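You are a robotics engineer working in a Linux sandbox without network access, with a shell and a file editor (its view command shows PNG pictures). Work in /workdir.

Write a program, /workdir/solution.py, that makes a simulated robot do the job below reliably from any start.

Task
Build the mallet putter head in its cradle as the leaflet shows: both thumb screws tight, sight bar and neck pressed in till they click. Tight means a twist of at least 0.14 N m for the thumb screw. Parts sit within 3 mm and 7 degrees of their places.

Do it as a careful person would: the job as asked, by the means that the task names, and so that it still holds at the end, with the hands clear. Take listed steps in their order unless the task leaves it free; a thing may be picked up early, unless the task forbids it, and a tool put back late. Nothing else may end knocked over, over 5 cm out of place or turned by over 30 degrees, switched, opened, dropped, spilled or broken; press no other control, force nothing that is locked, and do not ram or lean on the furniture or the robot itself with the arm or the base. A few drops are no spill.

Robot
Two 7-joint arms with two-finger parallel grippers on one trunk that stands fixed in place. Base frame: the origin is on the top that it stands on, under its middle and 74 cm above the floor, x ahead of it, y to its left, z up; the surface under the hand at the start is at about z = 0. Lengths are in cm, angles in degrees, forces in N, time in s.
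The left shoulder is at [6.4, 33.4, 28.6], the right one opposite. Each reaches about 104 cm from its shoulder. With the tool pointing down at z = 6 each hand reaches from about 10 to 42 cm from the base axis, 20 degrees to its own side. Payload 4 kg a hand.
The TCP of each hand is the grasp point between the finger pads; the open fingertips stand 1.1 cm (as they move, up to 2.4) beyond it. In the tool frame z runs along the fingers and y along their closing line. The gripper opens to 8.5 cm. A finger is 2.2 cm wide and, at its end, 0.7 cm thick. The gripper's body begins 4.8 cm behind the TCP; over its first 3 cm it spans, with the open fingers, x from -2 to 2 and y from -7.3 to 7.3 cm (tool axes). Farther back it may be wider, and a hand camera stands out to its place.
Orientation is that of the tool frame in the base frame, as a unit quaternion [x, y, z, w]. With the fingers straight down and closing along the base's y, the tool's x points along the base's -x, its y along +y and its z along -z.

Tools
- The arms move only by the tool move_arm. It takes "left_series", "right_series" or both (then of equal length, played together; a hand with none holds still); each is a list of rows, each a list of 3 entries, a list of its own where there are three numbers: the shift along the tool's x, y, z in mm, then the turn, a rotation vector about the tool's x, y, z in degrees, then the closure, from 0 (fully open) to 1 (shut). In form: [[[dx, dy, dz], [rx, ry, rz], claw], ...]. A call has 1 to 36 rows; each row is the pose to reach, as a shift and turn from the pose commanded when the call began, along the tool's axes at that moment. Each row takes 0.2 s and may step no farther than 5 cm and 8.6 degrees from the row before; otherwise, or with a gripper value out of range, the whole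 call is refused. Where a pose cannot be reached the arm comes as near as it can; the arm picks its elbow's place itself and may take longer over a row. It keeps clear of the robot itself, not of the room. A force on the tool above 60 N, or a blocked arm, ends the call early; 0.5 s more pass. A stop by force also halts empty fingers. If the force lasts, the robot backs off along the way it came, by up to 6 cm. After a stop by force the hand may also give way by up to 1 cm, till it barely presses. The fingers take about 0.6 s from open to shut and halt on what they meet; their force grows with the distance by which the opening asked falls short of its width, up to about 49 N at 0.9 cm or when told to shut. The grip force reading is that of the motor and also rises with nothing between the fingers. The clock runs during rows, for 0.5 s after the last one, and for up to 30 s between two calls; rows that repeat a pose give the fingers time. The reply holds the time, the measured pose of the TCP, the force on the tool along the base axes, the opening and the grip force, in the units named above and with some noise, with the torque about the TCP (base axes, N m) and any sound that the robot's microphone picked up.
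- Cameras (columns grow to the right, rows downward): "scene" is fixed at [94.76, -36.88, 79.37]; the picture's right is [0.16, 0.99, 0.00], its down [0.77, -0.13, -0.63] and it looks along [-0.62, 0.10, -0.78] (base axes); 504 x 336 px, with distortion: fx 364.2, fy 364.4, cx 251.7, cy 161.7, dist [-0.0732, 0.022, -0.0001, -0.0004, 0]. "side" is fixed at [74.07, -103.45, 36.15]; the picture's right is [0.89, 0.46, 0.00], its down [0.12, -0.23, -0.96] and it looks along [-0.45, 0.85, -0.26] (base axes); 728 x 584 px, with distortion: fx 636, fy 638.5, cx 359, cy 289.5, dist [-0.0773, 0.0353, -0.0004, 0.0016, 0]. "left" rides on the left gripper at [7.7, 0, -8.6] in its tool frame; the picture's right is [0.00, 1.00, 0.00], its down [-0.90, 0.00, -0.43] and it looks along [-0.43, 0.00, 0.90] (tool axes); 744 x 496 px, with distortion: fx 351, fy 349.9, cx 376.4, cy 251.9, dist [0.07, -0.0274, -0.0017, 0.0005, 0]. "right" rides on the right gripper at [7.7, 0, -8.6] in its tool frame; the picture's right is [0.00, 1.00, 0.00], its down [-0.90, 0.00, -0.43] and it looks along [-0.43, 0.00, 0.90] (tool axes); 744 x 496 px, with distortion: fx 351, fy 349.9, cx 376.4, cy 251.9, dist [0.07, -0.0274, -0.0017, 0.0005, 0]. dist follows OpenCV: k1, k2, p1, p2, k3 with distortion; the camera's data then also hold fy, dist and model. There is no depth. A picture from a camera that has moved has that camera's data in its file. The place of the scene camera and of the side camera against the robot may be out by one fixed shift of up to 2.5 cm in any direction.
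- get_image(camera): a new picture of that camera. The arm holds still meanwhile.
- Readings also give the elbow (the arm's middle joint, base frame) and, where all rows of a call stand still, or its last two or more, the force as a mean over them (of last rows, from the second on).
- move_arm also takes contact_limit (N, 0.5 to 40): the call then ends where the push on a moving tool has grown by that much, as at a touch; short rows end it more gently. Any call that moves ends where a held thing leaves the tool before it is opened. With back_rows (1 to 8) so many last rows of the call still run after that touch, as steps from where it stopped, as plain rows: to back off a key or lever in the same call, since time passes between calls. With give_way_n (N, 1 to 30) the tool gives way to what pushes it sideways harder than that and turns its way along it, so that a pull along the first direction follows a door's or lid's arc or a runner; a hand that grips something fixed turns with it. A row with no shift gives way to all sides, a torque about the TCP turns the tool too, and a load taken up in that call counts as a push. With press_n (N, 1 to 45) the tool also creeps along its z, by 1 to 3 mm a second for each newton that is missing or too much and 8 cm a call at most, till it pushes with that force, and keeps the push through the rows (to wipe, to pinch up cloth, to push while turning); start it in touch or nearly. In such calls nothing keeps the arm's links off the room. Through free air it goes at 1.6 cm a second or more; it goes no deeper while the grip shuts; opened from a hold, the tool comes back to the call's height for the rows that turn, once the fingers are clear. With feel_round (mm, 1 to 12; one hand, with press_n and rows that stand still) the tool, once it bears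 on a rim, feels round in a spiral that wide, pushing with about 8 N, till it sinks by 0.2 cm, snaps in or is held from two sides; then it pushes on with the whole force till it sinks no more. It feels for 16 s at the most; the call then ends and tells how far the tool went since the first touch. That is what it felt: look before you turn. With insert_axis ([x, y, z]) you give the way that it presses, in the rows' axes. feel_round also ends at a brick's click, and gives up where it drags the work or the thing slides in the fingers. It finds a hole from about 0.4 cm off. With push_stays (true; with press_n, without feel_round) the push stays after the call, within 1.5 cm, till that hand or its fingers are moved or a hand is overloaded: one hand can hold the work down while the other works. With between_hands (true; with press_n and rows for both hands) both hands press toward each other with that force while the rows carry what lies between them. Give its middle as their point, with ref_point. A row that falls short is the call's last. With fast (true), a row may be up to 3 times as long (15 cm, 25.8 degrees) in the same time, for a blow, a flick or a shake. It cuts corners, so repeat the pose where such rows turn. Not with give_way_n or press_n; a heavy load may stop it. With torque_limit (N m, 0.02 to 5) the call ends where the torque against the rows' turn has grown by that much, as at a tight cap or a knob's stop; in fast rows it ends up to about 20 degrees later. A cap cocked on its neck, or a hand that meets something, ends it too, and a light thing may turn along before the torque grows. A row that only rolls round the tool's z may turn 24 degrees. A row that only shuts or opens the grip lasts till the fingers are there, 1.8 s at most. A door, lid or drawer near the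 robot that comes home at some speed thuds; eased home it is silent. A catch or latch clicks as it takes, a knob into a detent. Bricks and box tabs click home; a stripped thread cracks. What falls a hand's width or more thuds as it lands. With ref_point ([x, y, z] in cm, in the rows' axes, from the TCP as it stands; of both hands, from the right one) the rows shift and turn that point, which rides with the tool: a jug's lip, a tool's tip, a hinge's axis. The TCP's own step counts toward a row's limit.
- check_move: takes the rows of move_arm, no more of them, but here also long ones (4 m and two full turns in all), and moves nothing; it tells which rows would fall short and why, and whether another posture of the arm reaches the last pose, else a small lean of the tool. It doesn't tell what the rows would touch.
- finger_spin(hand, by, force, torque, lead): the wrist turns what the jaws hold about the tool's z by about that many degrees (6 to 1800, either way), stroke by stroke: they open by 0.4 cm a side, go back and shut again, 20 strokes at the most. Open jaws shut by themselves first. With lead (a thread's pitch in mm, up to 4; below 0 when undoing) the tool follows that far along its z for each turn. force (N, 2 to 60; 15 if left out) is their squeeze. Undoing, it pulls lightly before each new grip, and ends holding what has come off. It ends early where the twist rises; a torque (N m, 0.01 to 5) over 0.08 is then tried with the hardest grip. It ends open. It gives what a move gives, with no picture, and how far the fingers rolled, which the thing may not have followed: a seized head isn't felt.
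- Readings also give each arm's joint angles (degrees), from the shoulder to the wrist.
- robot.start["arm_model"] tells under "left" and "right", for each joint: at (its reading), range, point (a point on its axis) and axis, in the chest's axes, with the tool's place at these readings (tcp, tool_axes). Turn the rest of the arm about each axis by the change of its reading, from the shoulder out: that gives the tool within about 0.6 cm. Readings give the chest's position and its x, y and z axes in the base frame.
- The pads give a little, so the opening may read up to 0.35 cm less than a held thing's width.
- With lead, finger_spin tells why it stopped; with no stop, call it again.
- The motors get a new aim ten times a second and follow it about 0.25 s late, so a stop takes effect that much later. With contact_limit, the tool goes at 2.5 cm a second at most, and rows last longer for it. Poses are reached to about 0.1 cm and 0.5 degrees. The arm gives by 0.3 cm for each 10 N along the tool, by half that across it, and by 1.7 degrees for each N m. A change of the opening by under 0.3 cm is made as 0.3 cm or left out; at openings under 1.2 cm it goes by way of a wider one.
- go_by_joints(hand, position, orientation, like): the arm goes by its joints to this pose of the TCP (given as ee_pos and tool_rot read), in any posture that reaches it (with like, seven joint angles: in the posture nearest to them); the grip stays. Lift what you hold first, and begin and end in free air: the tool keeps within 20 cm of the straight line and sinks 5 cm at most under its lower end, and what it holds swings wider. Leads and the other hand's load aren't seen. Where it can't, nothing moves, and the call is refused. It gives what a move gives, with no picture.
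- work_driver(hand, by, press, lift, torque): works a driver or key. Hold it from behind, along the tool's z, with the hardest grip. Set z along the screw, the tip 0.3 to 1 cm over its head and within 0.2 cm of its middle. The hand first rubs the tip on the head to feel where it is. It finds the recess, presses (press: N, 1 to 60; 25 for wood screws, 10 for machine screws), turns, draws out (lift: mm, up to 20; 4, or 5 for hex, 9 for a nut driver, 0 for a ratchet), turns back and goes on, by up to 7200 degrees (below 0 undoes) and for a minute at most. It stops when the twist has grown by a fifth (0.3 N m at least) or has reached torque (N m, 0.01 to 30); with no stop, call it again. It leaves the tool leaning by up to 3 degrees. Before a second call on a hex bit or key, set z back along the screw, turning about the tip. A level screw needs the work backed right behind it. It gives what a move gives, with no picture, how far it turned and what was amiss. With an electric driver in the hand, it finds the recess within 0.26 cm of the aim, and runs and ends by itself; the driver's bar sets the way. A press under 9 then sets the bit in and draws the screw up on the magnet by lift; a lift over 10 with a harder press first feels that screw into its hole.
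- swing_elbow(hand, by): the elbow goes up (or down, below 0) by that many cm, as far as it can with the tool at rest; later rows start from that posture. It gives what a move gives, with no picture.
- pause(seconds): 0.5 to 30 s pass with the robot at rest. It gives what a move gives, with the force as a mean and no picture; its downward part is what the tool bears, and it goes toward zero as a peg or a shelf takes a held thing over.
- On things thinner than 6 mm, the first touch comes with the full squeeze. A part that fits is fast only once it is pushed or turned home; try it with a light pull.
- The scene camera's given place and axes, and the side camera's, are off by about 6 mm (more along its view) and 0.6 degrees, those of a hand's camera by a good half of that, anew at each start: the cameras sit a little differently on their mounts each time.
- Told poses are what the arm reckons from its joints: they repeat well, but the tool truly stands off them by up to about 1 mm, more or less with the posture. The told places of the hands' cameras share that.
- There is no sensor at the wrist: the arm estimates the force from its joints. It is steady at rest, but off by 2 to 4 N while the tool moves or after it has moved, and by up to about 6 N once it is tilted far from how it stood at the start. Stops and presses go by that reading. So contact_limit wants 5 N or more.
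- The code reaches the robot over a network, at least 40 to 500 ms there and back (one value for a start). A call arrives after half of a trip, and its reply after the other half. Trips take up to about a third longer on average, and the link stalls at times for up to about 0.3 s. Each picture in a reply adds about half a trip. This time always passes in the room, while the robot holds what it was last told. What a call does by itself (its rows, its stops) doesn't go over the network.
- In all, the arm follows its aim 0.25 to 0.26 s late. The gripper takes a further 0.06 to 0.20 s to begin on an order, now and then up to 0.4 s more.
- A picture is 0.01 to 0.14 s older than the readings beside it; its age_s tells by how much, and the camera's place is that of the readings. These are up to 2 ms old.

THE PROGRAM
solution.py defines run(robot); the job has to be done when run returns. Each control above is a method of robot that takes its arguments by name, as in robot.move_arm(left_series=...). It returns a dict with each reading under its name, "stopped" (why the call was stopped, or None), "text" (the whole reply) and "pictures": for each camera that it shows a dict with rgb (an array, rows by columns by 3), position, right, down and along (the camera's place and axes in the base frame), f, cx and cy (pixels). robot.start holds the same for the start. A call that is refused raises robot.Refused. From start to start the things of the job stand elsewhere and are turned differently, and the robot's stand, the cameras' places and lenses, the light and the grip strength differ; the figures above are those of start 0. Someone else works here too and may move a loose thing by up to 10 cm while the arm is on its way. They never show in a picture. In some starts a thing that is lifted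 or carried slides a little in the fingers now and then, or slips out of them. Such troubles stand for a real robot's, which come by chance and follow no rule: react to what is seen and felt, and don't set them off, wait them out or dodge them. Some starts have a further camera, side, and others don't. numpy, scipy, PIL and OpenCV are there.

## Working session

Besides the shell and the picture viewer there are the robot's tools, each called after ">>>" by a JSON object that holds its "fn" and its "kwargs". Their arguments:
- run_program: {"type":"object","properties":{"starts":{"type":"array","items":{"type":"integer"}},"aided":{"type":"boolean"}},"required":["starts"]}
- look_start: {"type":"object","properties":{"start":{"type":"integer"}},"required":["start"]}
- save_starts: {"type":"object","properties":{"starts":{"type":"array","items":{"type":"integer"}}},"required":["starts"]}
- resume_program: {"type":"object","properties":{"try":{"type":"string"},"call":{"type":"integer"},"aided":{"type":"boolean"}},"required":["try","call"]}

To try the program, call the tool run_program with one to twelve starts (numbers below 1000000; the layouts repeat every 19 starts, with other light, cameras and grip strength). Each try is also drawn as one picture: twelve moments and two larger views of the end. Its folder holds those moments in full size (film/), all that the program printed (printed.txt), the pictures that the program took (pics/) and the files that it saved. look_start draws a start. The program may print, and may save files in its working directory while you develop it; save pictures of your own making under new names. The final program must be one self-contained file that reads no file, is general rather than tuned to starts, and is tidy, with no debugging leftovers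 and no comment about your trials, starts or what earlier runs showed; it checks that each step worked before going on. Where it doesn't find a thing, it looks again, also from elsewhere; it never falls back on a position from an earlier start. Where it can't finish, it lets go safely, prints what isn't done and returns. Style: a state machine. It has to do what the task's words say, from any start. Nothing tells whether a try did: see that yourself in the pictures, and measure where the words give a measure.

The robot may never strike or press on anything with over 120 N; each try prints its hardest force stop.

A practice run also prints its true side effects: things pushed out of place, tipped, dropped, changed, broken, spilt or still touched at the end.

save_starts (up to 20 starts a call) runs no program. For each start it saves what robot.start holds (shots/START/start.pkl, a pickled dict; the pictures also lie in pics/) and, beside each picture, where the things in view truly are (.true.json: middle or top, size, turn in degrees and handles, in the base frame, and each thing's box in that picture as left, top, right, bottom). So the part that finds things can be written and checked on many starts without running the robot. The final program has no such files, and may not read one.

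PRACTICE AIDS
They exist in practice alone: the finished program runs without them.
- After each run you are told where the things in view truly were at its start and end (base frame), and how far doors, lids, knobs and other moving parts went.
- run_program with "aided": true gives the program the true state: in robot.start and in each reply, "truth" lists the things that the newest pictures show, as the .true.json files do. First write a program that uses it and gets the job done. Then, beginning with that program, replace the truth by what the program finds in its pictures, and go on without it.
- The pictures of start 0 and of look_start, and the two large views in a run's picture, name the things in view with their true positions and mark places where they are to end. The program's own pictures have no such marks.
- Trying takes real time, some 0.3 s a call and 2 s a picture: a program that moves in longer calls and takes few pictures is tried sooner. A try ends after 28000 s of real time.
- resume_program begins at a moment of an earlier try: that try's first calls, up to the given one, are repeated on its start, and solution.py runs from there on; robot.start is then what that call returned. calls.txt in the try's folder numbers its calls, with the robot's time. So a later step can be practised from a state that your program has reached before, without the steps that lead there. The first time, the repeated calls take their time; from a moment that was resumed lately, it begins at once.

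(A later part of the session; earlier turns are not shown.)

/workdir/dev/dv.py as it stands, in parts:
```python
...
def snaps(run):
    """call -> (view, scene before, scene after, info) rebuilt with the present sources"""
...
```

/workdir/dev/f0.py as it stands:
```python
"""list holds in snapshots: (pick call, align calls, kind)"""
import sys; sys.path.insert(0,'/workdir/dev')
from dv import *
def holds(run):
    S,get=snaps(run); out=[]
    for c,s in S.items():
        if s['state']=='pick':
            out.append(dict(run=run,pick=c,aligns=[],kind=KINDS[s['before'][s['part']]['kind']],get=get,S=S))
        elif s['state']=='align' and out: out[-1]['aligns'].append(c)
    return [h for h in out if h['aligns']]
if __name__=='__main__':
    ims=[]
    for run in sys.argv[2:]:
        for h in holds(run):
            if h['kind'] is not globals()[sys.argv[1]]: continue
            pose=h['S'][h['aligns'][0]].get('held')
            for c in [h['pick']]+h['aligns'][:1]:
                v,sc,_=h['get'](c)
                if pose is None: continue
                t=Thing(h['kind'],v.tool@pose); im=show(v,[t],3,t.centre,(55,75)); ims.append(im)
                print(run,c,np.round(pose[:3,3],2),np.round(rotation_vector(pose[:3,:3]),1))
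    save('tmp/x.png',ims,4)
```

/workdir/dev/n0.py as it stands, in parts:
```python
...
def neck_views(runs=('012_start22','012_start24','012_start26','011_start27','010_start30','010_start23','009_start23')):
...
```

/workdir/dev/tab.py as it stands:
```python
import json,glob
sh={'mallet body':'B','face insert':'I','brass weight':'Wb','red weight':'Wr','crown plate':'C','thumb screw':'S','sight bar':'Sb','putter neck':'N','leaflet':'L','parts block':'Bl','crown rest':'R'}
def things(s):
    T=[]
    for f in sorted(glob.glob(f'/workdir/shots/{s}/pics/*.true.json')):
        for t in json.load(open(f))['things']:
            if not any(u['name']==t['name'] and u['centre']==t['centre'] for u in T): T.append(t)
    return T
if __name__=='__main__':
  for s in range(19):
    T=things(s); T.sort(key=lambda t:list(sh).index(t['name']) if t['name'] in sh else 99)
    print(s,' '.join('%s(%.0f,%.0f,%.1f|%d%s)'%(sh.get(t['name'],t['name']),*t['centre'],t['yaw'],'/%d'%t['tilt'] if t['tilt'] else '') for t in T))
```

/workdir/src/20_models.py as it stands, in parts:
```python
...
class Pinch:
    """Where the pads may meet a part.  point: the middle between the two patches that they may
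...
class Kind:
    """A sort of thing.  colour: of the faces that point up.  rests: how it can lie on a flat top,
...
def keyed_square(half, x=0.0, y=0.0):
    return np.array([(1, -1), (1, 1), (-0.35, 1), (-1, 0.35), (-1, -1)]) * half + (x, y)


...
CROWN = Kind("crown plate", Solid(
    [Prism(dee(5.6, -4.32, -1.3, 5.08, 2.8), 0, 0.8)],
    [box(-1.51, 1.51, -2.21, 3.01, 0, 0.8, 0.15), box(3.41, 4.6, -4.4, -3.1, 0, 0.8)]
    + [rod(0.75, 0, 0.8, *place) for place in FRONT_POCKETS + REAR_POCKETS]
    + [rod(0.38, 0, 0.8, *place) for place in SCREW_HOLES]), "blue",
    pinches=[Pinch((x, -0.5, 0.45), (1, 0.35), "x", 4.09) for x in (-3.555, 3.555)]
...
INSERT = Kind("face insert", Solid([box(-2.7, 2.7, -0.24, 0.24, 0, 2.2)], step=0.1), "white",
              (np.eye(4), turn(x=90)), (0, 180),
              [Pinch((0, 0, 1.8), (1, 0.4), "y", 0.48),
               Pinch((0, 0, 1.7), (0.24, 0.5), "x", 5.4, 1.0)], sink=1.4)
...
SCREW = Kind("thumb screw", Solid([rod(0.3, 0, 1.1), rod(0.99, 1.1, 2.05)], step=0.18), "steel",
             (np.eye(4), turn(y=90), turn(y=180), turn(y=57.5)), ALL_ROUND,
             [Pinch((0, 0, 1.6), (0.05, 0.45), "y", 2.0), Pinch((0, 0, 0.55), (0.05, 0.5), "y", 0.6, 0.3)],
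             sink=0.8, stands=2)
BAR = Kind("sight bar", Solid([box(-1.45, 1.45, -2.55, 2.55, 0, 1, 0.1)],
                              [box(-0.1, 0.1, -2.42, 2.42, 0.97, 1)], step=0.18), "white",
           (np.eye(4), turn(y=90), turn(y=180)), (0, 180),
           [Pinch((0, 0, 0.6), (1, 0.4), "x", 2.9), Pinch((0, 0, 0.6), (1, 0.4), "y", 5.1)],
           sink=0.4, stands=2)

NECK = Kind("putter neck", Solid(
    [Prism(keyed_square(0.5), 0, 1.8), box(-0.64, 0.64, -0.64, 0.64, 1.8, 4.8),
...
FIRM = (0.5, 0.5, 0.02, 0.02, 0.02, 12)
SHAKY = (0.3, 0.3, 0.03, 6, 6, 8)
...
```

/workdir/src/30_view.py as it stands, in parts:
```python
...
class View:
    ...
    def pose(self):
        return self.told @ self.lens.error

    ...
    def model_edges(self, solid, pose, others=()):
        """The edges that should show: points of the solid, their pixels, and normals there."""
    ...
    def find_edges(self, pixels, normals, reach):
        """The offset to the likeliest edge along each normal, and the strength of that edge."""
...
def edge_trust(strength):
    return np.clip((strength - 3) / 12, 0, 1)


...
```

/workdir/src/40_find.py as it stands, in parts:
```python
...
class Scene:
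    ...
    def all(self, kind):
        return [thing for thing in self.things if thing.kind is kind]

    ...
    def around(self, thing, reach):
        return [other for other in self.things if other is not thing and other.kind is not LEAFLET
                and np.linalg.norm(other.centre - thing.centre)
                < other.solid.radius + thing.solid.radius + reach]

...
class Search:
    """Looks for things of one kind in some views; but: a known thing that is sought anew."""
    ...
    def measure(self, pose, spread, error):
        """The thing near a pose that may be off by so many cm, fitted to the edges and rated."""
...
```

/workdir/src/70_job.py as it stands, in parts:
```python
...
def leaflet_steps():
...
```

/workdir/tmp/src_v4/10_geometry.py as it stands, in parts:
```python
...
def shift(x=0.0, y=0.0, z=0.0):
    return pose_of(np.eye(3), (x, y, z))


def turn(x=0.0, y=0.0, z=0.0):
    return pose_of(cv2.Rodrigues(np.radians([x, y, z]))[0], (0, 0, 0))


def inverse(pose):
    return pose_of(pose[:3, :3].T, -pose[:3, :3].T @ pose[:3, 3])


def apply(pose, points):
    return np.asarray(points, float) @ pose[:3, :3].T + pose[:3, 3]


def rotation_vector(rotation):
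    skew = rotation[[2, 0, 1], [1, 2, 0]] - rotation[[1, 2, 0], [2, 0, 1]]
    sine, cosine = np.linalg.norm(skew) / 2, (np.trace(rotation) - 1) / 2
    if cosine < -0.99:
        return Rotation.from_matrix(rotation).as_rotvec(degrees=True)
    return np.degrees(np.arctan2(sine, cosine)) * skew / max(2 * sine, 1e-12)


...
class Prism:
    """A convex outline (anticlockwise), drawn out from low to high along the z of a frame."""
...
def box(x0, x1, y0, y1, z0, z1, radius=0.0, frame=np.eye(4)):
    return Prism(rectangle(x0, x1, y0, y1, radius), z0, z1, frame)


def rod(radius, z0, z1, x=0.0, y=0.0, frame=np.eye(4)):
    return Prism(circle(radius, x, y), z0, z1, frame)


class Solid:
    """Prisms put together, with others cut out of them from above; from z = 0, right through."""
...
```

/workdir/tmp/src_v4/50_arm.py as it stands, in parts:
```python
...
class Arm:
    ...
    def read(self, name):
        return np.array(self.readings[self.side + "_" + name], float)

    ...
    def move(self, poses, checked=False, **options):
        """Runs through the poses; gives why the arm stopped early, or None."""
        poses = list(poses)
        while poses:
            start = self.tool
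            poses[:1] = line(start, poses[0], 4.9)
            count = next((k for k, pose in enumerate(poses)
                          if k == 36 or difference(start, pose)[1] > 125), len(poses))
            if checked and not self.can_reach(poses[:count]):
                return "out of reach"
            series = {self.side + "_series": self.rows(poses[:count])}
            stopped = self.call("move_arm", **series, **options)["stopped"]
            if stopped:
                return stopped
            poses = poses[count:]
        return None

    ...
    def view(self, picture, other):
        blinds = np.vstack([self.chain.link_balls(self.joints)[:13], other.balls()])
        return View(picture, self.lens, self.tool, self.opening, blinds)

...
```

```bash
cd /workdir && export OMP_NUM_THREADS=1 OPENBLAS_NUM_THREADS=1 && python3 - <<'E'
p='src/20_models.py'; s=open(p).read()
a=s.index('NECK = Kind('); b=s.index('STOCK =')
s=s[:a]+'''HOSEL = shift(-0.09, -1.31, 5.0) @ turn(y=20)
NECK = Kind("putter neck", Solid(
    [Prism(keyed_square(0.5), 0, 1.8), box(-0.66, 0.66, -0.67, 0.67, 1.8, 4.8),
     box(-0.66, 0.66, -1.97, 0.67, 4.23, 5.21), rod(0.6, 0, 3.1, frame=HOSEL)],
    [rod(0.46, 3.07, 3.1, frame=HOSEL)], step=0.18), "steel",
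    (turn(y=-90), turn(x=-90), turn(y=81)),
    pinches=[Pinch((0, -0.65, 4.7), (0.64, 0.5), "y", 2.7),
             Pinch((0, 0, 4.5), (0.6, 0.7), "x", 1.4, 1.0),
             Pinch((0, 0, 2.9), (0.6, 1.0), "y", 1.4, 0.7),
             Pinch((0.64, -1.31, 7.0), (0.1, 0.8), "y", 1.22, 2.0)], sink=1.8)

'''+s[b:]
open(p,'w').write(s)
E
cat dev/g1.py; python3 dev/g1.py NECK 2>&1 | tail -30 | cut -c1-200; cat > dev/n2.py <<'E'
import sys; sys.path.insert(0,'/workdir/dev')
from f0 import *
from n0 import neck_views
for v,p,w,sc in neck_views(('012_start22','012_start24')):
    if w=='held': continue
    t=min(sc.all(NECK),key=lambda t:np.linalg.norm(t.centre-p[:3,3])); se=Search(sc,NECK,[v],t)
    r=se.measure(p,{'lie':FIRM,'stand':SHAKY,'seat':(0.06,0.06,0.08,0.5,0.5,1)}[w],.3); d=inverse(p)@r.pose
    print(v.name,w,'%.2f/%.2f'%(r.edges,r.colour),'was %.2f/%.2f'%(t.edges,t.colour),d[:3,3].round(2),rotation_vector(d[:3,:3]).round(1))
E
python3 dev/n2.py; ONLY=NECK V=1 python3 dev/f1.py 012_start22 012_start24
```

```text
import sys; sys.path.insert(0,'/workdir/dev')
from dv import *
for kind in [globals()[n] for n in sys.argv[1:]]:
    print(kind.name)
    rows={}
    for g in grips_of(kind)[::2]:
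        b=carried(g.pose,hand_balls(g.width+.12))[0]
        fl=[r[2] for r in kind.rests]+[np.array([0,0,1,-kind.sink])]+[r[2]+(0,0,0,DROP) for r in kind.rests[:kind.stands]]
        ok="".join((list(map(str,range(len(kind.rests))))+["S","a","b"])[i] if (b[:,:3]@f[:3]+f[3]-b[:,3]).min()>FINGER_MARGIN and angle_between(f[:3],-g.pose[:3,2])<STEEPEST and abs(f[:3]@g.pose[:3,1])<.1 else '' for i,f in enumerate(fl))
        if g.pose[0,2]<-1e-6 : continue
        rows.setdefault(g.width,[]).append('%d:%s c%.1f'%(round(lean_of(g.pose)),ok,g.cost))
    for w,r in rows.items(): print(' w',w,' | '.join(r))
putter neck
 w 2.7 135:2 c2.5 | 120:2 c0.5 | 105:2 c0.4 | 90:2 c0.2 | 75:2 c0.1 | 60:2 c0.3 | 60:2S c2.4 | 45:S c0.1 | 45:2S c0.5 | 30:S c0.1 | 30:2S c0.5 | 15:2S c1.0 | 15:S c0.1 | 0:S c0.1
 w 1.4 135:1 c3.1 | 120:1 c2.8 | 105:1 c2.3 | 90:1 c1.8 | 75:1 c2.5 | 60:1 c3.0 | 0:S c2.4 | 15:S c1.2 | 30:S c1.2 | 45:S c1.2 | 60:S c1.2 | 120:2 c2.3 | 105:2 c2.1 | 90:2 c1.6 | 75:2 c1.6 | 60:2 c2.1
 w 1.22 120:2 c3.1 | 105:2 c2.5 | 90:2 c2.1 | 75:2 c2.1 | 60:2S c2.6 | 60:S c2.1 | 45:2S c3.1 | 45:S c2.1 | 30:S c2.1 | 30:2S c3.1 | 15:S c2.1 | 15:2S c3.6 | 0:S c2.1
start22 #104 lie 0.59/0.81 was 0.73/0.76 [-0.    0.07  0.15] [1.9 0.  0. ]
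start22 #180 lie 0.77/0.81 was 0.64/0.80 [-0.    0.05  0.08] [ 1.3 -0.   0. ]
start22 #187 lie 0.52/0.81 was 0.64/0.80 [-0.   -0.02  0.08] [ 0.7 -0.  -0. ]
start22 #460 lie 0.78/0.93 was 0.66/0.90 [-0.    0.02 -0.01] [0.9 0.  0. ]
start22 #465 lie 0.75/0.94 was 0.61/0.91 [-0.    0.01 -0.02] [0.8 0.  0. ]
start22 #489 lie 0.67/0.92 was 0.57/0.89 [-0.    0.02  0.01] [ 0.7  0.  -0. ]
start22 #494 lie 0.67/0.88 was 0.60/0.87 [-0.    0.05  0.06] [1.1 0.  0. ]
start22 #523 stand 0.68/0.79 was 0.63/0.80 [-0.15  0.08  0.04] [ 1.4  2.8 -1.2]
start22 #528 stand 0.81/0.82 was 0.58/0.79 [-0.04  0.06  0.01] [ 1.   0.  -0.4]
start22 #535 stand 0.61/0.83 was 0.48/0.82 [-0.02  0.21  0.04] [2.9 0.7 4.6]
start22 #566 seat 0.60/0.88 was 0.61/0.83 [-0.    0.03  0.01] [-0.   0.2 -0.3]
start22 #580 seat 0.69/0.81 was 0.66/0.80 [ 0.03 -0.04  0.03] [ 0.1  0.  -0.5]
start24 #56 stand 0.53/0.63 was 0.63/0.46 [-0.12 -0.18  0.01] [-0.9  1.8 -0.2]
start24 #69 stand 0.68/0.65 was 0.63/0.46 [-0.31 -0.12  0.03] [-0.5  2.9  0.7]
start24 #74 stand 0.69/0.59 was 0.63/0.46 [-0.29 -0.11  0.02] [-0.8  2.7 -0.5]
start24 #132 stand 0.87/0.76 was 0.63/0.46 [-0.31 -0.03  0.06] [ 1.5  2.8 -0. ]
start24 #497 stand 0.70/0.72 was 0.52/0.67 [ 0.02 -0.11 -0.02] [-1.9 -0.3 -2.4]
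start24 #502 stand 0.62/0.71 was 0.58/0.72 [-0.2   0.12  0.04] [ 1.8  2.  -0.4]
start24 #509 stand 0.49/0.66 was 0.54/0.65 [-0.02  0.03  0.01] [ 0.7  0.2 -1.4]
start24 #532 stand 0.65/0.65 was 0.54/0.65 [-0.11 -0.03 -0.01] [-0.2  0.1 -3.3]
start24 #537 seat 0.63/0.84 was 0.62/0.84 [-0.05  0.03 -0.04] [ 0.2  0.  -0.4]
start24 #551 seat 0.75/0.80 was 0.75/0.76 [-0.02  0.01  0.02] [0.2 0.1 0.4]
start22 472 N n159 0.00/0 0.05/1 0.00/0 0.02/0 0.01/0 0.01/0 0.01/0 0.01/0
start22 501 N n134 0.00/0 0.08/0 0.08/0 0.08/0 0.06/1 0.02/0 0.02/0 0.02/0
start22 542 N n136 0.00/0 0.04/1 0.04/1 0.04/1 0.04/1 0.03/1 0.04/1 0.03/1
start24 516 N n127 0.09/2 0.09/2 0.09/2 0.08/2 0.08/2 0.13/2 0.09/2 0.02/0
N 4 none: max 0.09/1.9  big: med 0.04/0.6 p90 0.09/1.8  small: med 0.02/0.2
```

```bash
cd /workdir && export OMP_NUM_THREADS=1 OPENBLAS_NUM_THREADS=1 && cat > dev/c1.py <<'E'
"""seat-check metrics for every step, in all close views of the cradle: positives and negatives"""
import sys; sys.path.insert(0,'/workdir/dev')
from dv import *
from tab import sh
import collections
def novel(part,view,others):
    _,px,n=view.model_edges(part.solid,part.pose,others)
    known=np.vstack([view.model_edges(o.solid,o.pose)[1] for o in others])
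    new=np.linalg.norm(px[:,None]-known,axis=-1).min(1,initial=99)>3
    if new.sum()<3: return 0,0
    off,st=view.find_edges(px[new],n[new],2); return (edge_trust(st)/(1+off**4)).mean(),new.sum()
R=collections.defaultdict(list)
for run in sys.argv[1:]:
    S,get=snaps(run)
    for c,s in S.items():
        if s['state'] not in('check','inspect'): continue
        v,_,sc=get(c); T=[u for u in v.truth or [] if 'centre' in u]
        seated=[t for t in sc.things if t.seated]
        for step in leaflet_steps():
            base=next((t for t in seated if t.kind is step.base),None)
            if base is None: continue
            seat=base.pose@shift(*step.place); cen=apply(seat,step.kind.solid.centre)
            d=min([np.linalg.norm((np.array(u['centre'])-cen)*(1,1,.5)) for u in T if u['name']==step.kind.name],default=9)
            if .3<d<2: continue
            order=[s_.kind for s_ in leaflet_steps()]; k=order.index(step.kind)
            if any(t.kind in order and order.index(t.kind)>k+(d>1)*0 for t in seated) and step.kind is not INSERT: continue
            if step.kind in(SCREW,NECK,BAR) and not any(t.kind is CROWN for t in seated): continue
            me=next((t for t in seated if t.kind is step.kind and np.linalg.norm(t.centre-cen)<1),None)
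            if me is None: me=next((t for t in sc.things if t.kind is step.kind and np.linalg.norm(t.centre-cen)<1),None)
            se=Search(sc,step.kind,[v],me)
            r=max((se.measure(seat@shift(z=h),(0.06,0.06,0.03+step.proud/4,0.5,0.5,1),.2) for h in {0.,step.proud}),key=lambda t:t.edges)
            R[sh[step.kind.name],d<1].append((r.edges,r.colour,*novel(r,v,[o for o in sc.around(r,.5) if o is not me])))
for k in sorted(R):
    a=np.array(R[k]); print(k,len(a),'min',a.min(0).round(2),'p10',np.percentile(a,10,0).round(2),'med',np.median(a,0).round(2),'max',a.max(0).round(2))
E
python3 dev/c1.py 009_start23 010_start23 010_start30 011_start27 012_start22 012_start24 012_start26
```

```text
('B', np.False_) 4 min [  0.1   0.    0.  352. ] p10 [  0.1   0.    0.  356.8] med [  0.11   0.01   0.   371.5 ] max [  0.13   0.01   0.01 381.  ]
('B', np.True_) 9 min [  0.77   0.13   0.82 375.  ] p10 [  0.8    0.19   0.82 391.  ] med [  0.83   0.3    0.84 457.  ] max [  0.88   0.59   0.88 467.  ]
('C', np.False_) 34 min [  0.12  -0.02   0.01 124.  ] p10 [  0.15  -0.02   0.01 145.3 ] med [  0.28  -0.     0.03 178.5 ] max [  0.38   0.     0.09 314.  ]
('C', np.True_) 3 min [  0.69   0.89   0.79 152.  ] p10 [  0.69   0.89   0.81 156.4 ] med [  0.71   0.89   0.87 174.  ] max [  0.77   0.89   0.91 231.  ]
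('I', np.False_) 7 min [ 0.29  0.02  0.   85.  ] p10 [ 0.3   0.03  0.01 89.2 ] med [ 0.34  0.11  0.05 99.  ] max [ 0.63  0.21  0.49 99.  ]
('I', np.True_) 49 min [0.75 0.07 0.   0.  ] p10 [ 0.84  0.17  0.84 11.6 ] med [ 0.9  0.3  1.  44. ] max [  0.96   0.52   1.   140.  ]
('N', np.False_) 18 min [ 0.08  0.06  0.   47.  ] p10 [ 0.11  0.09  0.   50.1 ] med [ 0.19  0.13  0.   83.5 ] max [  0.28   0.17   0.06 148.  ]
('N', np.True_) 6 min [  0.58   0.65   0.54 110.  ] p10 [  0.59   0.7    0.56 113.  ] med [  0.63   0.81   0.64 125.  ] max [  0.76   0.88   0.79 135.  ]
('S', np.False_) 11 min [ 0.    0.01  0.   18.  ] p10 [ 0.    0.01  0.   27.  ] med [ 0.07  0.02  0.   41.  ] max [ 0.15  0.03  0.07 50.  ]
('S', np.True_) 15 min [ 0.77  0.26  0.62 21.  ] p10 [ 0.8   0.65  0.65 24.  ] med [ 0.85  0.83  0.8  35.  ] max [ 0.94  0.89  0.93 57.  ]
('Sb', np.False_) 13 min [0.3  0.01 0.   4.  ] p10 [ 0.34  0.01  0.   36.  ] med [ 0.41  0.07  0.09 84.  ] max [ 0.6   0.25  0.24 94.  ]
('Sb', np.True_) 6 min [0.91 0.35 0.   0.  ] p10 [0.94 0.37 0.5  8.5 ] med [ 0.97  0.43  1.   36.5 ] max [ 0.99  0.47  1.   48.  ]
('Wb', np.False_) 36 min [ 0.3 -0.   0.   8. ] p10 [ 0.34 -0.    0.   10.5 ] med [ 0.38 -0.    0.01 18.  ] max [ 0.52 -0.    0.3  27.  ]
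('Wb', np.True_) 14 min [ 0.45  0.37  0.39 10.  ] p10 [ 0.61  0.81  0.42 11.3 ] med [ 0.72  0.87  0.62 17.5 ] max [ 0.76  0.9   0.9  29.  ]
('Wr', np.False_) 54 min [ 0.31 -0.    0.    7.  ] p10 [ 0.34 -0.    0.01 11.3 ] med [ 0.43 -0.    0.1  18.  ] max [ 0.56 -0.    0.24 29.  ]
('Wr', np.True_) 14 min [0.63 0.75 0.13 7.  ] p10 [ 0.66  0.82  0.26 10.  ] med [ 0.72  0.9   0.5  15.5 ] max [ 0.81  0.93  0.79 25.  ]
```

```bash
cd /workdir && sed -n '96,215p' runs/012_start27/trace.txt | grep -v "pic$\|^CHOOSE\|^CARRY\|^PICK\|limit': 15\|^PLAN\|fit anchor\|^RELEASE\|^LOWER" | cut -c1-200 | sed 's/stopped in row.*//; s/move_arm //'; echo ......; sed -n '372,590p' runs/012_start27/trace.txt | grep -v "pic$\|^CHOOSE\|^CARRY\|^PICK\|^PLAN\|fit anchor\|^RELEASE\|^LOWER" | cut -c1-240 | sed 's/stopped in row.*//; s/move_arm //'
```

```text
    place z 5.08
   #100 {'contact_limit': 10} z6.90 F [-0.5, 0.2, -0.1] o 1.27  
   #104 {'contact_limit': 8} z5.19 F [-3.2, -1.1, 4.6] o 1.27  
CHECK t=140
   seat brass weight 0.63/0.87 (+0.03 +0.00 -0.00|+0.0 +0.0 -0.0)
>> Done: brass weight into the left front pocket
LOCATE t=142
    brass weight [21.47 -17.60 0.90|y-22.8 t90.0] 0.60/0.68 s18 
    left w2.1 seat=False cost 14.1 n3 pick [ 54. -72.   3.   0.  -0. -45.] place [ 40. -78.   3.   0.   0.  33.] [13.49 -6.96 0.90|y-31.0 t90.0]
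APPROACH t=168
   #130 {'contact_limit': 10} z2.49 F [0.1, -0.4, -0.6] o 4.16  
   #138 {} z7.58 F [1.3, 0.8, -0.2] o 0.0 STOP 
LOST t=197
>> brass weight into the right front pocket: the brass weight slipped out of the fingers
SEARCH t=198
LOCATE t=200
   #147 swing_elbow {'hand': 'left', 'by': 30} z10.83 F [2.0, 1.0, 0.0] o 8.53  
   #153 swing_elbow {'hand': 'left', 'by': 30} z10.68 F [-0.6, 1.2, -1.1] o 8.53  
    brass weight [13.51 -11.44 0.76|y74.5 t85.9] 0.62/0.84 s18 LOOSE
    left w1.8 seat=False cost 9.8 n2 pick [  56.  -58.    3.  -31.   27. -131.] place [ 34. -42.   3. -45.   2.  87.] [14.25 -6.20 0.00|y-135.0 t0.0]
APPROACH t=225
   #163 {'contact_limit': 10} z2.69 F [2.3, -1.0, 2.5] o 3.83  
ALIGN t=260
   follow n58 firm 0.91 slid 0.91 (+0.00 +0.00 +0.00|+0.0 +0.0 +0.0)
    place z 2.62
   #176 {'contact_limit': 10} z3.09 F [2.1, 1.2, 0.6] o 1.76  
   #180 {'contact_limit': 8} z2.56 F [0.2, 0.3, 1.0] o 1.76  
LOCATE t=269
    brass weight [14.39 -5.83 -0.00|y0.7 t0.0] 0.66/0.90 s18 
    left w1.2 seat=True cost 1.3 n1 pick [ 40. -78.   4.  -0.   0. 109.] place [ 52. -64.   5.  -0.  -0.  94.] [28.77 -14.06 1.09|y-149.8 t0.0]
APPROACH t=272
   #192 {'contact_limit': 10} z4.01 F [1.5, 0.3, -0.2] o 3.27  
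ALIGN t=290
   follow n36 firm 0.81 slid 0.82 (+0.00 -0.00 -0.00|+0.0 +0.0 +0.0)
    place z 5.16
   #203 {'contact_limit': 10} z6.96 F [1.2, 0.3, -0.1] o 1.27  
   #207 {'contact_limit': 8} z5.13 F [0.5, 0.2, 0.9] o 1.27  
CHECK t=301
   seat brass weight 0.67/0.85 (-0.04 +0.03 -0.01|-0.0 -0.0 -0.0)
>> Done: brass weight into the right front pocket
LOCATE t=302
   #220 swing_elbow {'hand': 'left', 'by': 30} z10.70 F [0.0, -0.1, 0.6] o 8.53  
    red weight [22.31 -9.05 0.79|y-117.5 t86.3] 0.69/0.91 s18 LOOSE
    left w1.8 seat=False cost 13.3 n3 pick [ 46. -68.   3.  -3.   3.  45.] place [ 34. -62.   3.   0.   0. -73.] [21.54 2.49 0.90|y-31.0 t90.0]
APPROACH t=322
   #230 {'contact_limit': 10} z2.79 F [0.4, 0.9, 0.1] o 3.75  
ALIGN t=351
   follow n40 firm 0.86 slid 0.86 (+0.00 -0.00 +0.00|+0.0 +0.0 +0.0)
    place z 2.89
   #241 {'contact_limit': 10} z3.27 F [0.5, 0.2, 0.4] o 1.81  
   #245 {'contact_limit': 8} z2.94 F [0.2, 1.6, 1.8] o 1.81  
LOCATE t=360
    red weight [21.22 2.68 0.91|y56.2 t90.0] 0.66/0.90 s18 
    left w1.8 seat=False cost 9.6 n2 pick [  37.  -14.    2.  -52.   29. -119.] place [ 45. -80.   3.  19.  23. -40.] [22.65 3.25 0.00|y60.0 t0.0]
APPROACH t=374
   #264 {'contact_limit': 10} z2.28 F [1.1, 0.3, 0.7] o 3.75  
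......
LOCATE t=697
    thumb screw [32.21 1.82 2.04|y-179.7 t180.0] 0.69/0.86 s17 
    right w0.6 seat=False cost 16.2 n2 pick [  49.   88.    3.  -53.   28. -118.] place [ 60.  48.   3.  22.  20. -48.] [29.27 11.65 0.99|y104.0 t90.0]
APPROACH t=716
   #483 {'contact_limit': 15} z4.82 F [-1.6, -5.8, 2.0] o 2.57  
   #484 {'contact_limit': 10} z3.21 F [-3.1, -4.0, 2.5] o 2.57  
ALIGN t=750
   follow n10 firm 0.75 slid 0.79 (-0.00 +0.00 +0.00|+0.0 +0.0 +0.0)
    place z 2.79
   #495 {'contact_limit': 10} z3.08 F [-1.0, 1.9, -0.3] o 0.57  
   #499 {'contact_limit': 8} z2.79 F [-1.0, 1.9, -1.7] o 0.57  
LOCATE t=759
   #509 swing_elbow {'hand': 'right', 'by': 30} z10.87 F [0.3, 0.7, 0.0] o 8.53  
    thumb screw [29.23 11.69 0.98|y2.6 t90.0] 0.68/0.79 s17 
    right w2.0 seat=False cost 7.4 n2 pick [ 45.  83.   3. -30.  -4.  98.] place [ 45.  17.   2.  58.  13. 103.] [34.55 5.00 0.00|y120.0 t0.0]
APPROACH t=776
   #516 {'contact_limit': 15} z4.67 F [-2.2, -2.2, 0.9] o 4.05  
   #517 {'contact_limit': 10} z2.76 F [-0.9, -2.3, 2.3] o 4.05  
ALIGN t=800
   follow n29 firm 0.81 slid 0.83 (-0.00 -0.00 -0.00|+0.0 +0.0 +0.0)
    place z 2.31
   #528 {'contact_limit': 10} z2.71 F [-2.6, 0.1, -1.9] o 1.97  
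   #532 {'contact_limit': 8} z2.37 F [-3.3, -0.6, 0.9] o 1.97  
LOCATE t=809
   #539 swing_elbow {'hand': 'right', 'by': 30} z10.87 F [-0.8, -0.9, -0.9] o 8.53  
    thumb screw [34.59 5.05 -0.00|y-2.1 t0.0] 0.78/0.86 s17 
    right w2.0 seat=True cost 0.3 n1 pick [  48.   53.    3.    0.   -0. -100.] place [ 36.  46.   6.   0.   0. -91.] [31.06 -6.64 2.51|y135.0 t0.1]
APPROACH t=818
   #546 {'contact_limit': 15} z5.45 F [1.0, -0.9, 0.0] o 3.97  
   #547 {'contact_limit': 10} z3.39 F [-0.5, -1.2, 1.5] o 3.97  
   #555 {} z8.72 F [-1.4, -0.4, -0.8] o 0.0 STOP 
LOST t=836
>> left thumb screw in and tight: the thumb screw slipped out of the fingers
CHECK t=838
   seat thumb screw 0.00/0.02 (+0.00 +0.00 -0.00|-0.0 +0.0 +0.0)
   seat thumb screw 0.01/0.02 (-0.00 -0.00 +0.00|+0.0 -0.0 +0.0)
   seat thumb screw 0.01/0.02 (-0.00 +0.00 +0.00|-0.0 -0.0 +0.0)
   seat thumb screw 0.08/0.01 (+0.00 +0.01 +0.02|-0.0 +0.0 -0.0)
>> left thumb screw in and tight: the thumb screw is not in its seat
LOCATE t=848
   #576 swing_elbow {'hand': 'left', 'by': 30} z10.72 F [0.7, -0.2, -0.6] o 8.48  
    thumb screw [33.82 0.70 0.26|y-114.6 t57.5] 0.77/0.82 s18 
    left w2.0 seat=True cost 5.3 n1 pick [ 52. -66.   3.  21.  18. -48.] place [ 42. -37.   6. -30.  -4. -83.] [31.07 -6.61 2.51|y-120.2 t0.1]
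APPROACH t=877
   #583 {'contact_limit': 15} z4.96 F [0.8, 0.0, 0.2] o 2.97  
   #584 {'contact_limit': 10} z3.10 F [-1.2, -1.0, 2.9] o 2.97  
ALIGN t=898
   follow n10 firm 1.00 slid 1.00 (+0.00 -0.00 -0.00|+0.0 +0.0 +0.0)
    place z 6.14
   #595 {'contact_limit': 10} z7.22 F [1.3, 1.4, -1.0] o 2.0  
   #599 {'contact_limit': 8} z7.05 F [1.5, 0.9, -0.1] o 2.0 STOP 
ALIGN t=906
   follow n10 firm 1.00 slid 1.00 (+0.00 -0.00 -0.00|+0.0 +0.0 +0.0)
    place z 6.14
   #602 {'contact_limit': 10} z7.25 F [-0.4, 0.9, -0.2] o 2.0  
   #606 {'contact_limit': 8} z7.08 F [0.6, 1.7, 0.3] o 2.0 STOP 
   #607 {'press_n': 12, 'feel_round': 3} z6.17 F [-0.4, 2.0, -0.2] o 1.97 STOP the left tool went since the first touch: [-0.21, 0.02, -0.88] 
CHECK t=920
   seat thumb screw 0.25/0.45 (+0.01 +0.01 -0.01|-0.0 +0.0 +0.0)
   seat thumb screw 0.82/0.78 (-0.05 -0.02 +0.04|+0.0 -0.1 +0.0)
FASTEN t=922
    target z 5.97
TIGHTEN t=926
   #616 {'contact_limit': 10} z6.27 F [1.1, 0.9, 0.6] o 3.35  
   #619 finger_spin {'hand': 'left', 'by': 1800, 'force': 20, 'torque': 0.2, 'lead': 1} z6.10 F [2.3, 2.3, -1.1] o 2.92  fingers rolled: 930.0 strokes: 6
   #620 finger_spin {'hand': 'left', 'by': 1800, 'force': 20, 'torque': 0.2, 'lead': 1} z6.06 F [0.0, 0.8, -1.3] o 2.92 STOP fingers rolled: 144.0 strokes: 3 stopped: the twist at the wrist rose to the torque asked for
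CHECK t=1019
   seat thumb screw 0.75/0.87 (+0.00 -0.01 -0.02|+0.0 +0.0 -0.0)
   seat thumb screw 0.67/0.88 (-0.04 +0.02 -0.08|-0.0 -0.1 +0.0)
>> Done: left thumb screw in and tight
LOCATE t=1028
    thumb screw [8.90 -25.94 -0.00|y1.8 t0.0] 0.72/0.66 s18 
    left w2.0 seat=True cost 5.7 n1 pick [ 46. -77.   4. -20. -23. 139.] place [ 46. -44.   6. -29.  -8. 105.] [31.10 -13.31 2.64|y-119.3 t0.1]
APPROACH t=1039
>> right thumb screw in and tight: the thumb screw does not lie as it did
LOCATE t=1048
   #643 swing_elbow {'hand': 'right', 'by': 30} z9.41 F [-1.0, -0.2, 0.7] o 8.53  
    thumb screw [8.92 -25.89 -0.00|y1.0 t0.0] 0.87/0.64 s17 
    left w2.0 seat=True cost 6.6 n1 pick [ 53. -72.   4. -29.  -7. 103.] place [ 54. -44.   6. -29.   8.  75.] [31.10 -13.31 2.64|y-149.3 t0.1]
APPROACH t=1071
   #654 {'contact_limit': 15} z5.62 F [1.1, 1.4, -0.4] o 3.97  
   #655 {'contact_limit': 10} z5.27 F [0.3, 2.3, 0.5] o 3.97  
>> right thumb screw in and tight: the fingers met something on their way down
LOCATE t=1097
    thumb screw [8.99 -25.87 -0.00|y-2.4 t0.0] 0.79/0.83 s17 
    left w2.0 seat=True cost 7.2 n1 pick [ 43. -85.   4.  -4. -30. 173.] place [ 42. -47.   6. -25. -16. 122.] [31.10 -13.31 2.64|y-104.3 t0.1]
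APPROACH t=1120
>> right thumb screw in and tight: the thumb screw does not lie as it did
LOCATE t=1143
    thumb screw [8.94 -25.84 0.00|y1.3 t0.0] 0.78/0.70 s17 
    right w2.0 seat=True cost 7.5 n1 pick [31. 63.  3.  1. 45. -2.] place [ 54.  48.   6. -10.  44.  13.] [31.10 -13.31 2.64|y-119.3 t0.1]
APPROACH t=1164
>> right thumb screw in and tight: the thumb screw does not lie as it did
LOCATE t=1179
   #687 swing_elbow {'hand': 'right', 'by': 30} z9.26 F [0.5, 2.1, -0.6] o 8.53  
    thumb screw [8.94 -25.87 -0.00|y1.6 t0.0] 0.87/0.86 s17 
    left w2.0 seat=True cost 7.8 n1 pick [  46.  -97.    4.   19.  -23. -142.] place [  43.  -77.    6.   27.  -14. -117.] [31.10 -13.31 2.64|y-14.3 t0.1]
APPROACH t=1196
   #700 check left hand would fall short: row 1 (row 1: the arm would meet the robot's body; short by 3.2 cm and 0.0 degrees; no clear posture reaches the last pose from here)
>> right thumb screw in and tight: the hand cannot get to the thumb screw like this
    left w2.0 seat=True cost 7.4 n1 pick [ 41. -70.   3. -33. -30. -48.] place [ 45. -36.   6. -45.  -5. -83.] [31.10 -13.31 2.64|y-119.3 t0.1]
APPROACH t=1224
   #708 {'contact_limit': 15} z5.17 F [-0.2, 1.7, -0.8] o 3.97  
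   #709 {'contact_limit': 10} z3.41 F [0.8, 1.7, -1.0] o 3.97  
ALIGN t=1251
   follow n35 firm 0.99 slid 0.99 (-0.00 +0.00 +0.00|+0.0 +0.0 +0.0)
    place z 6.01
   #720 {'contact_limit': 10} z7.22 F [-1.0, 2.0, -0.4] o 2.0  
   #724 {'contact_limit': 8} z5.98 F [-3.3, 3.3, 0.5] o 2.0  
CHECK t=1261
   #729 swing_elbow {'hand': 'left', 'by': 30} z14.22 F [0.2, 1.2, -0.4] o 8.53  
   seat thumb screw 0.90/0.79 (-0.08 +0.05 +0.13|-0.0 -0.0 +0.0)
   seat thumb screw 0.91/0.81 (-0.03 +0.01 -0.00|-0.0 -0.0 +0.0)
FASTEN t=1265
    target z 5.98
TIGHTEN t=1269
   #734 {'contact_limit': 10} z6.30 F [-1.9, 1.2, 0.8] o 3.35  
   #738 finger_spin {'hand': 'left', 'by': 1800, 'force': 20, 'torque': 0.2, 'lead': 1} z6.00 F [-0.1, 1.9, 0.0] o 2.92  fingers rolled: 920.0 strokes: 6
   #739 finger_spin {'hand': 'left', 'by': 1800, 'force': 20, 'torque': 0.2, 'lead': 1} z5.96 F [-1.4, 0.4, 0.4] o 2.92 STOP fingers rolled: 144.0 strokes: 3 stopped: the twist at the wrist rose to the torque asked for
CHECK t=1364
   seat thumb screw 0.93/0.87 (-0.04 -0.00 -0.08|+0.0 -0.0 +0.0)
   seat thumb screw 0.31/0.81 (-0.02 -0.01 -0.02|-0.0 -0.0 +0.0)
>> Done: right thumb screw in and tight
```

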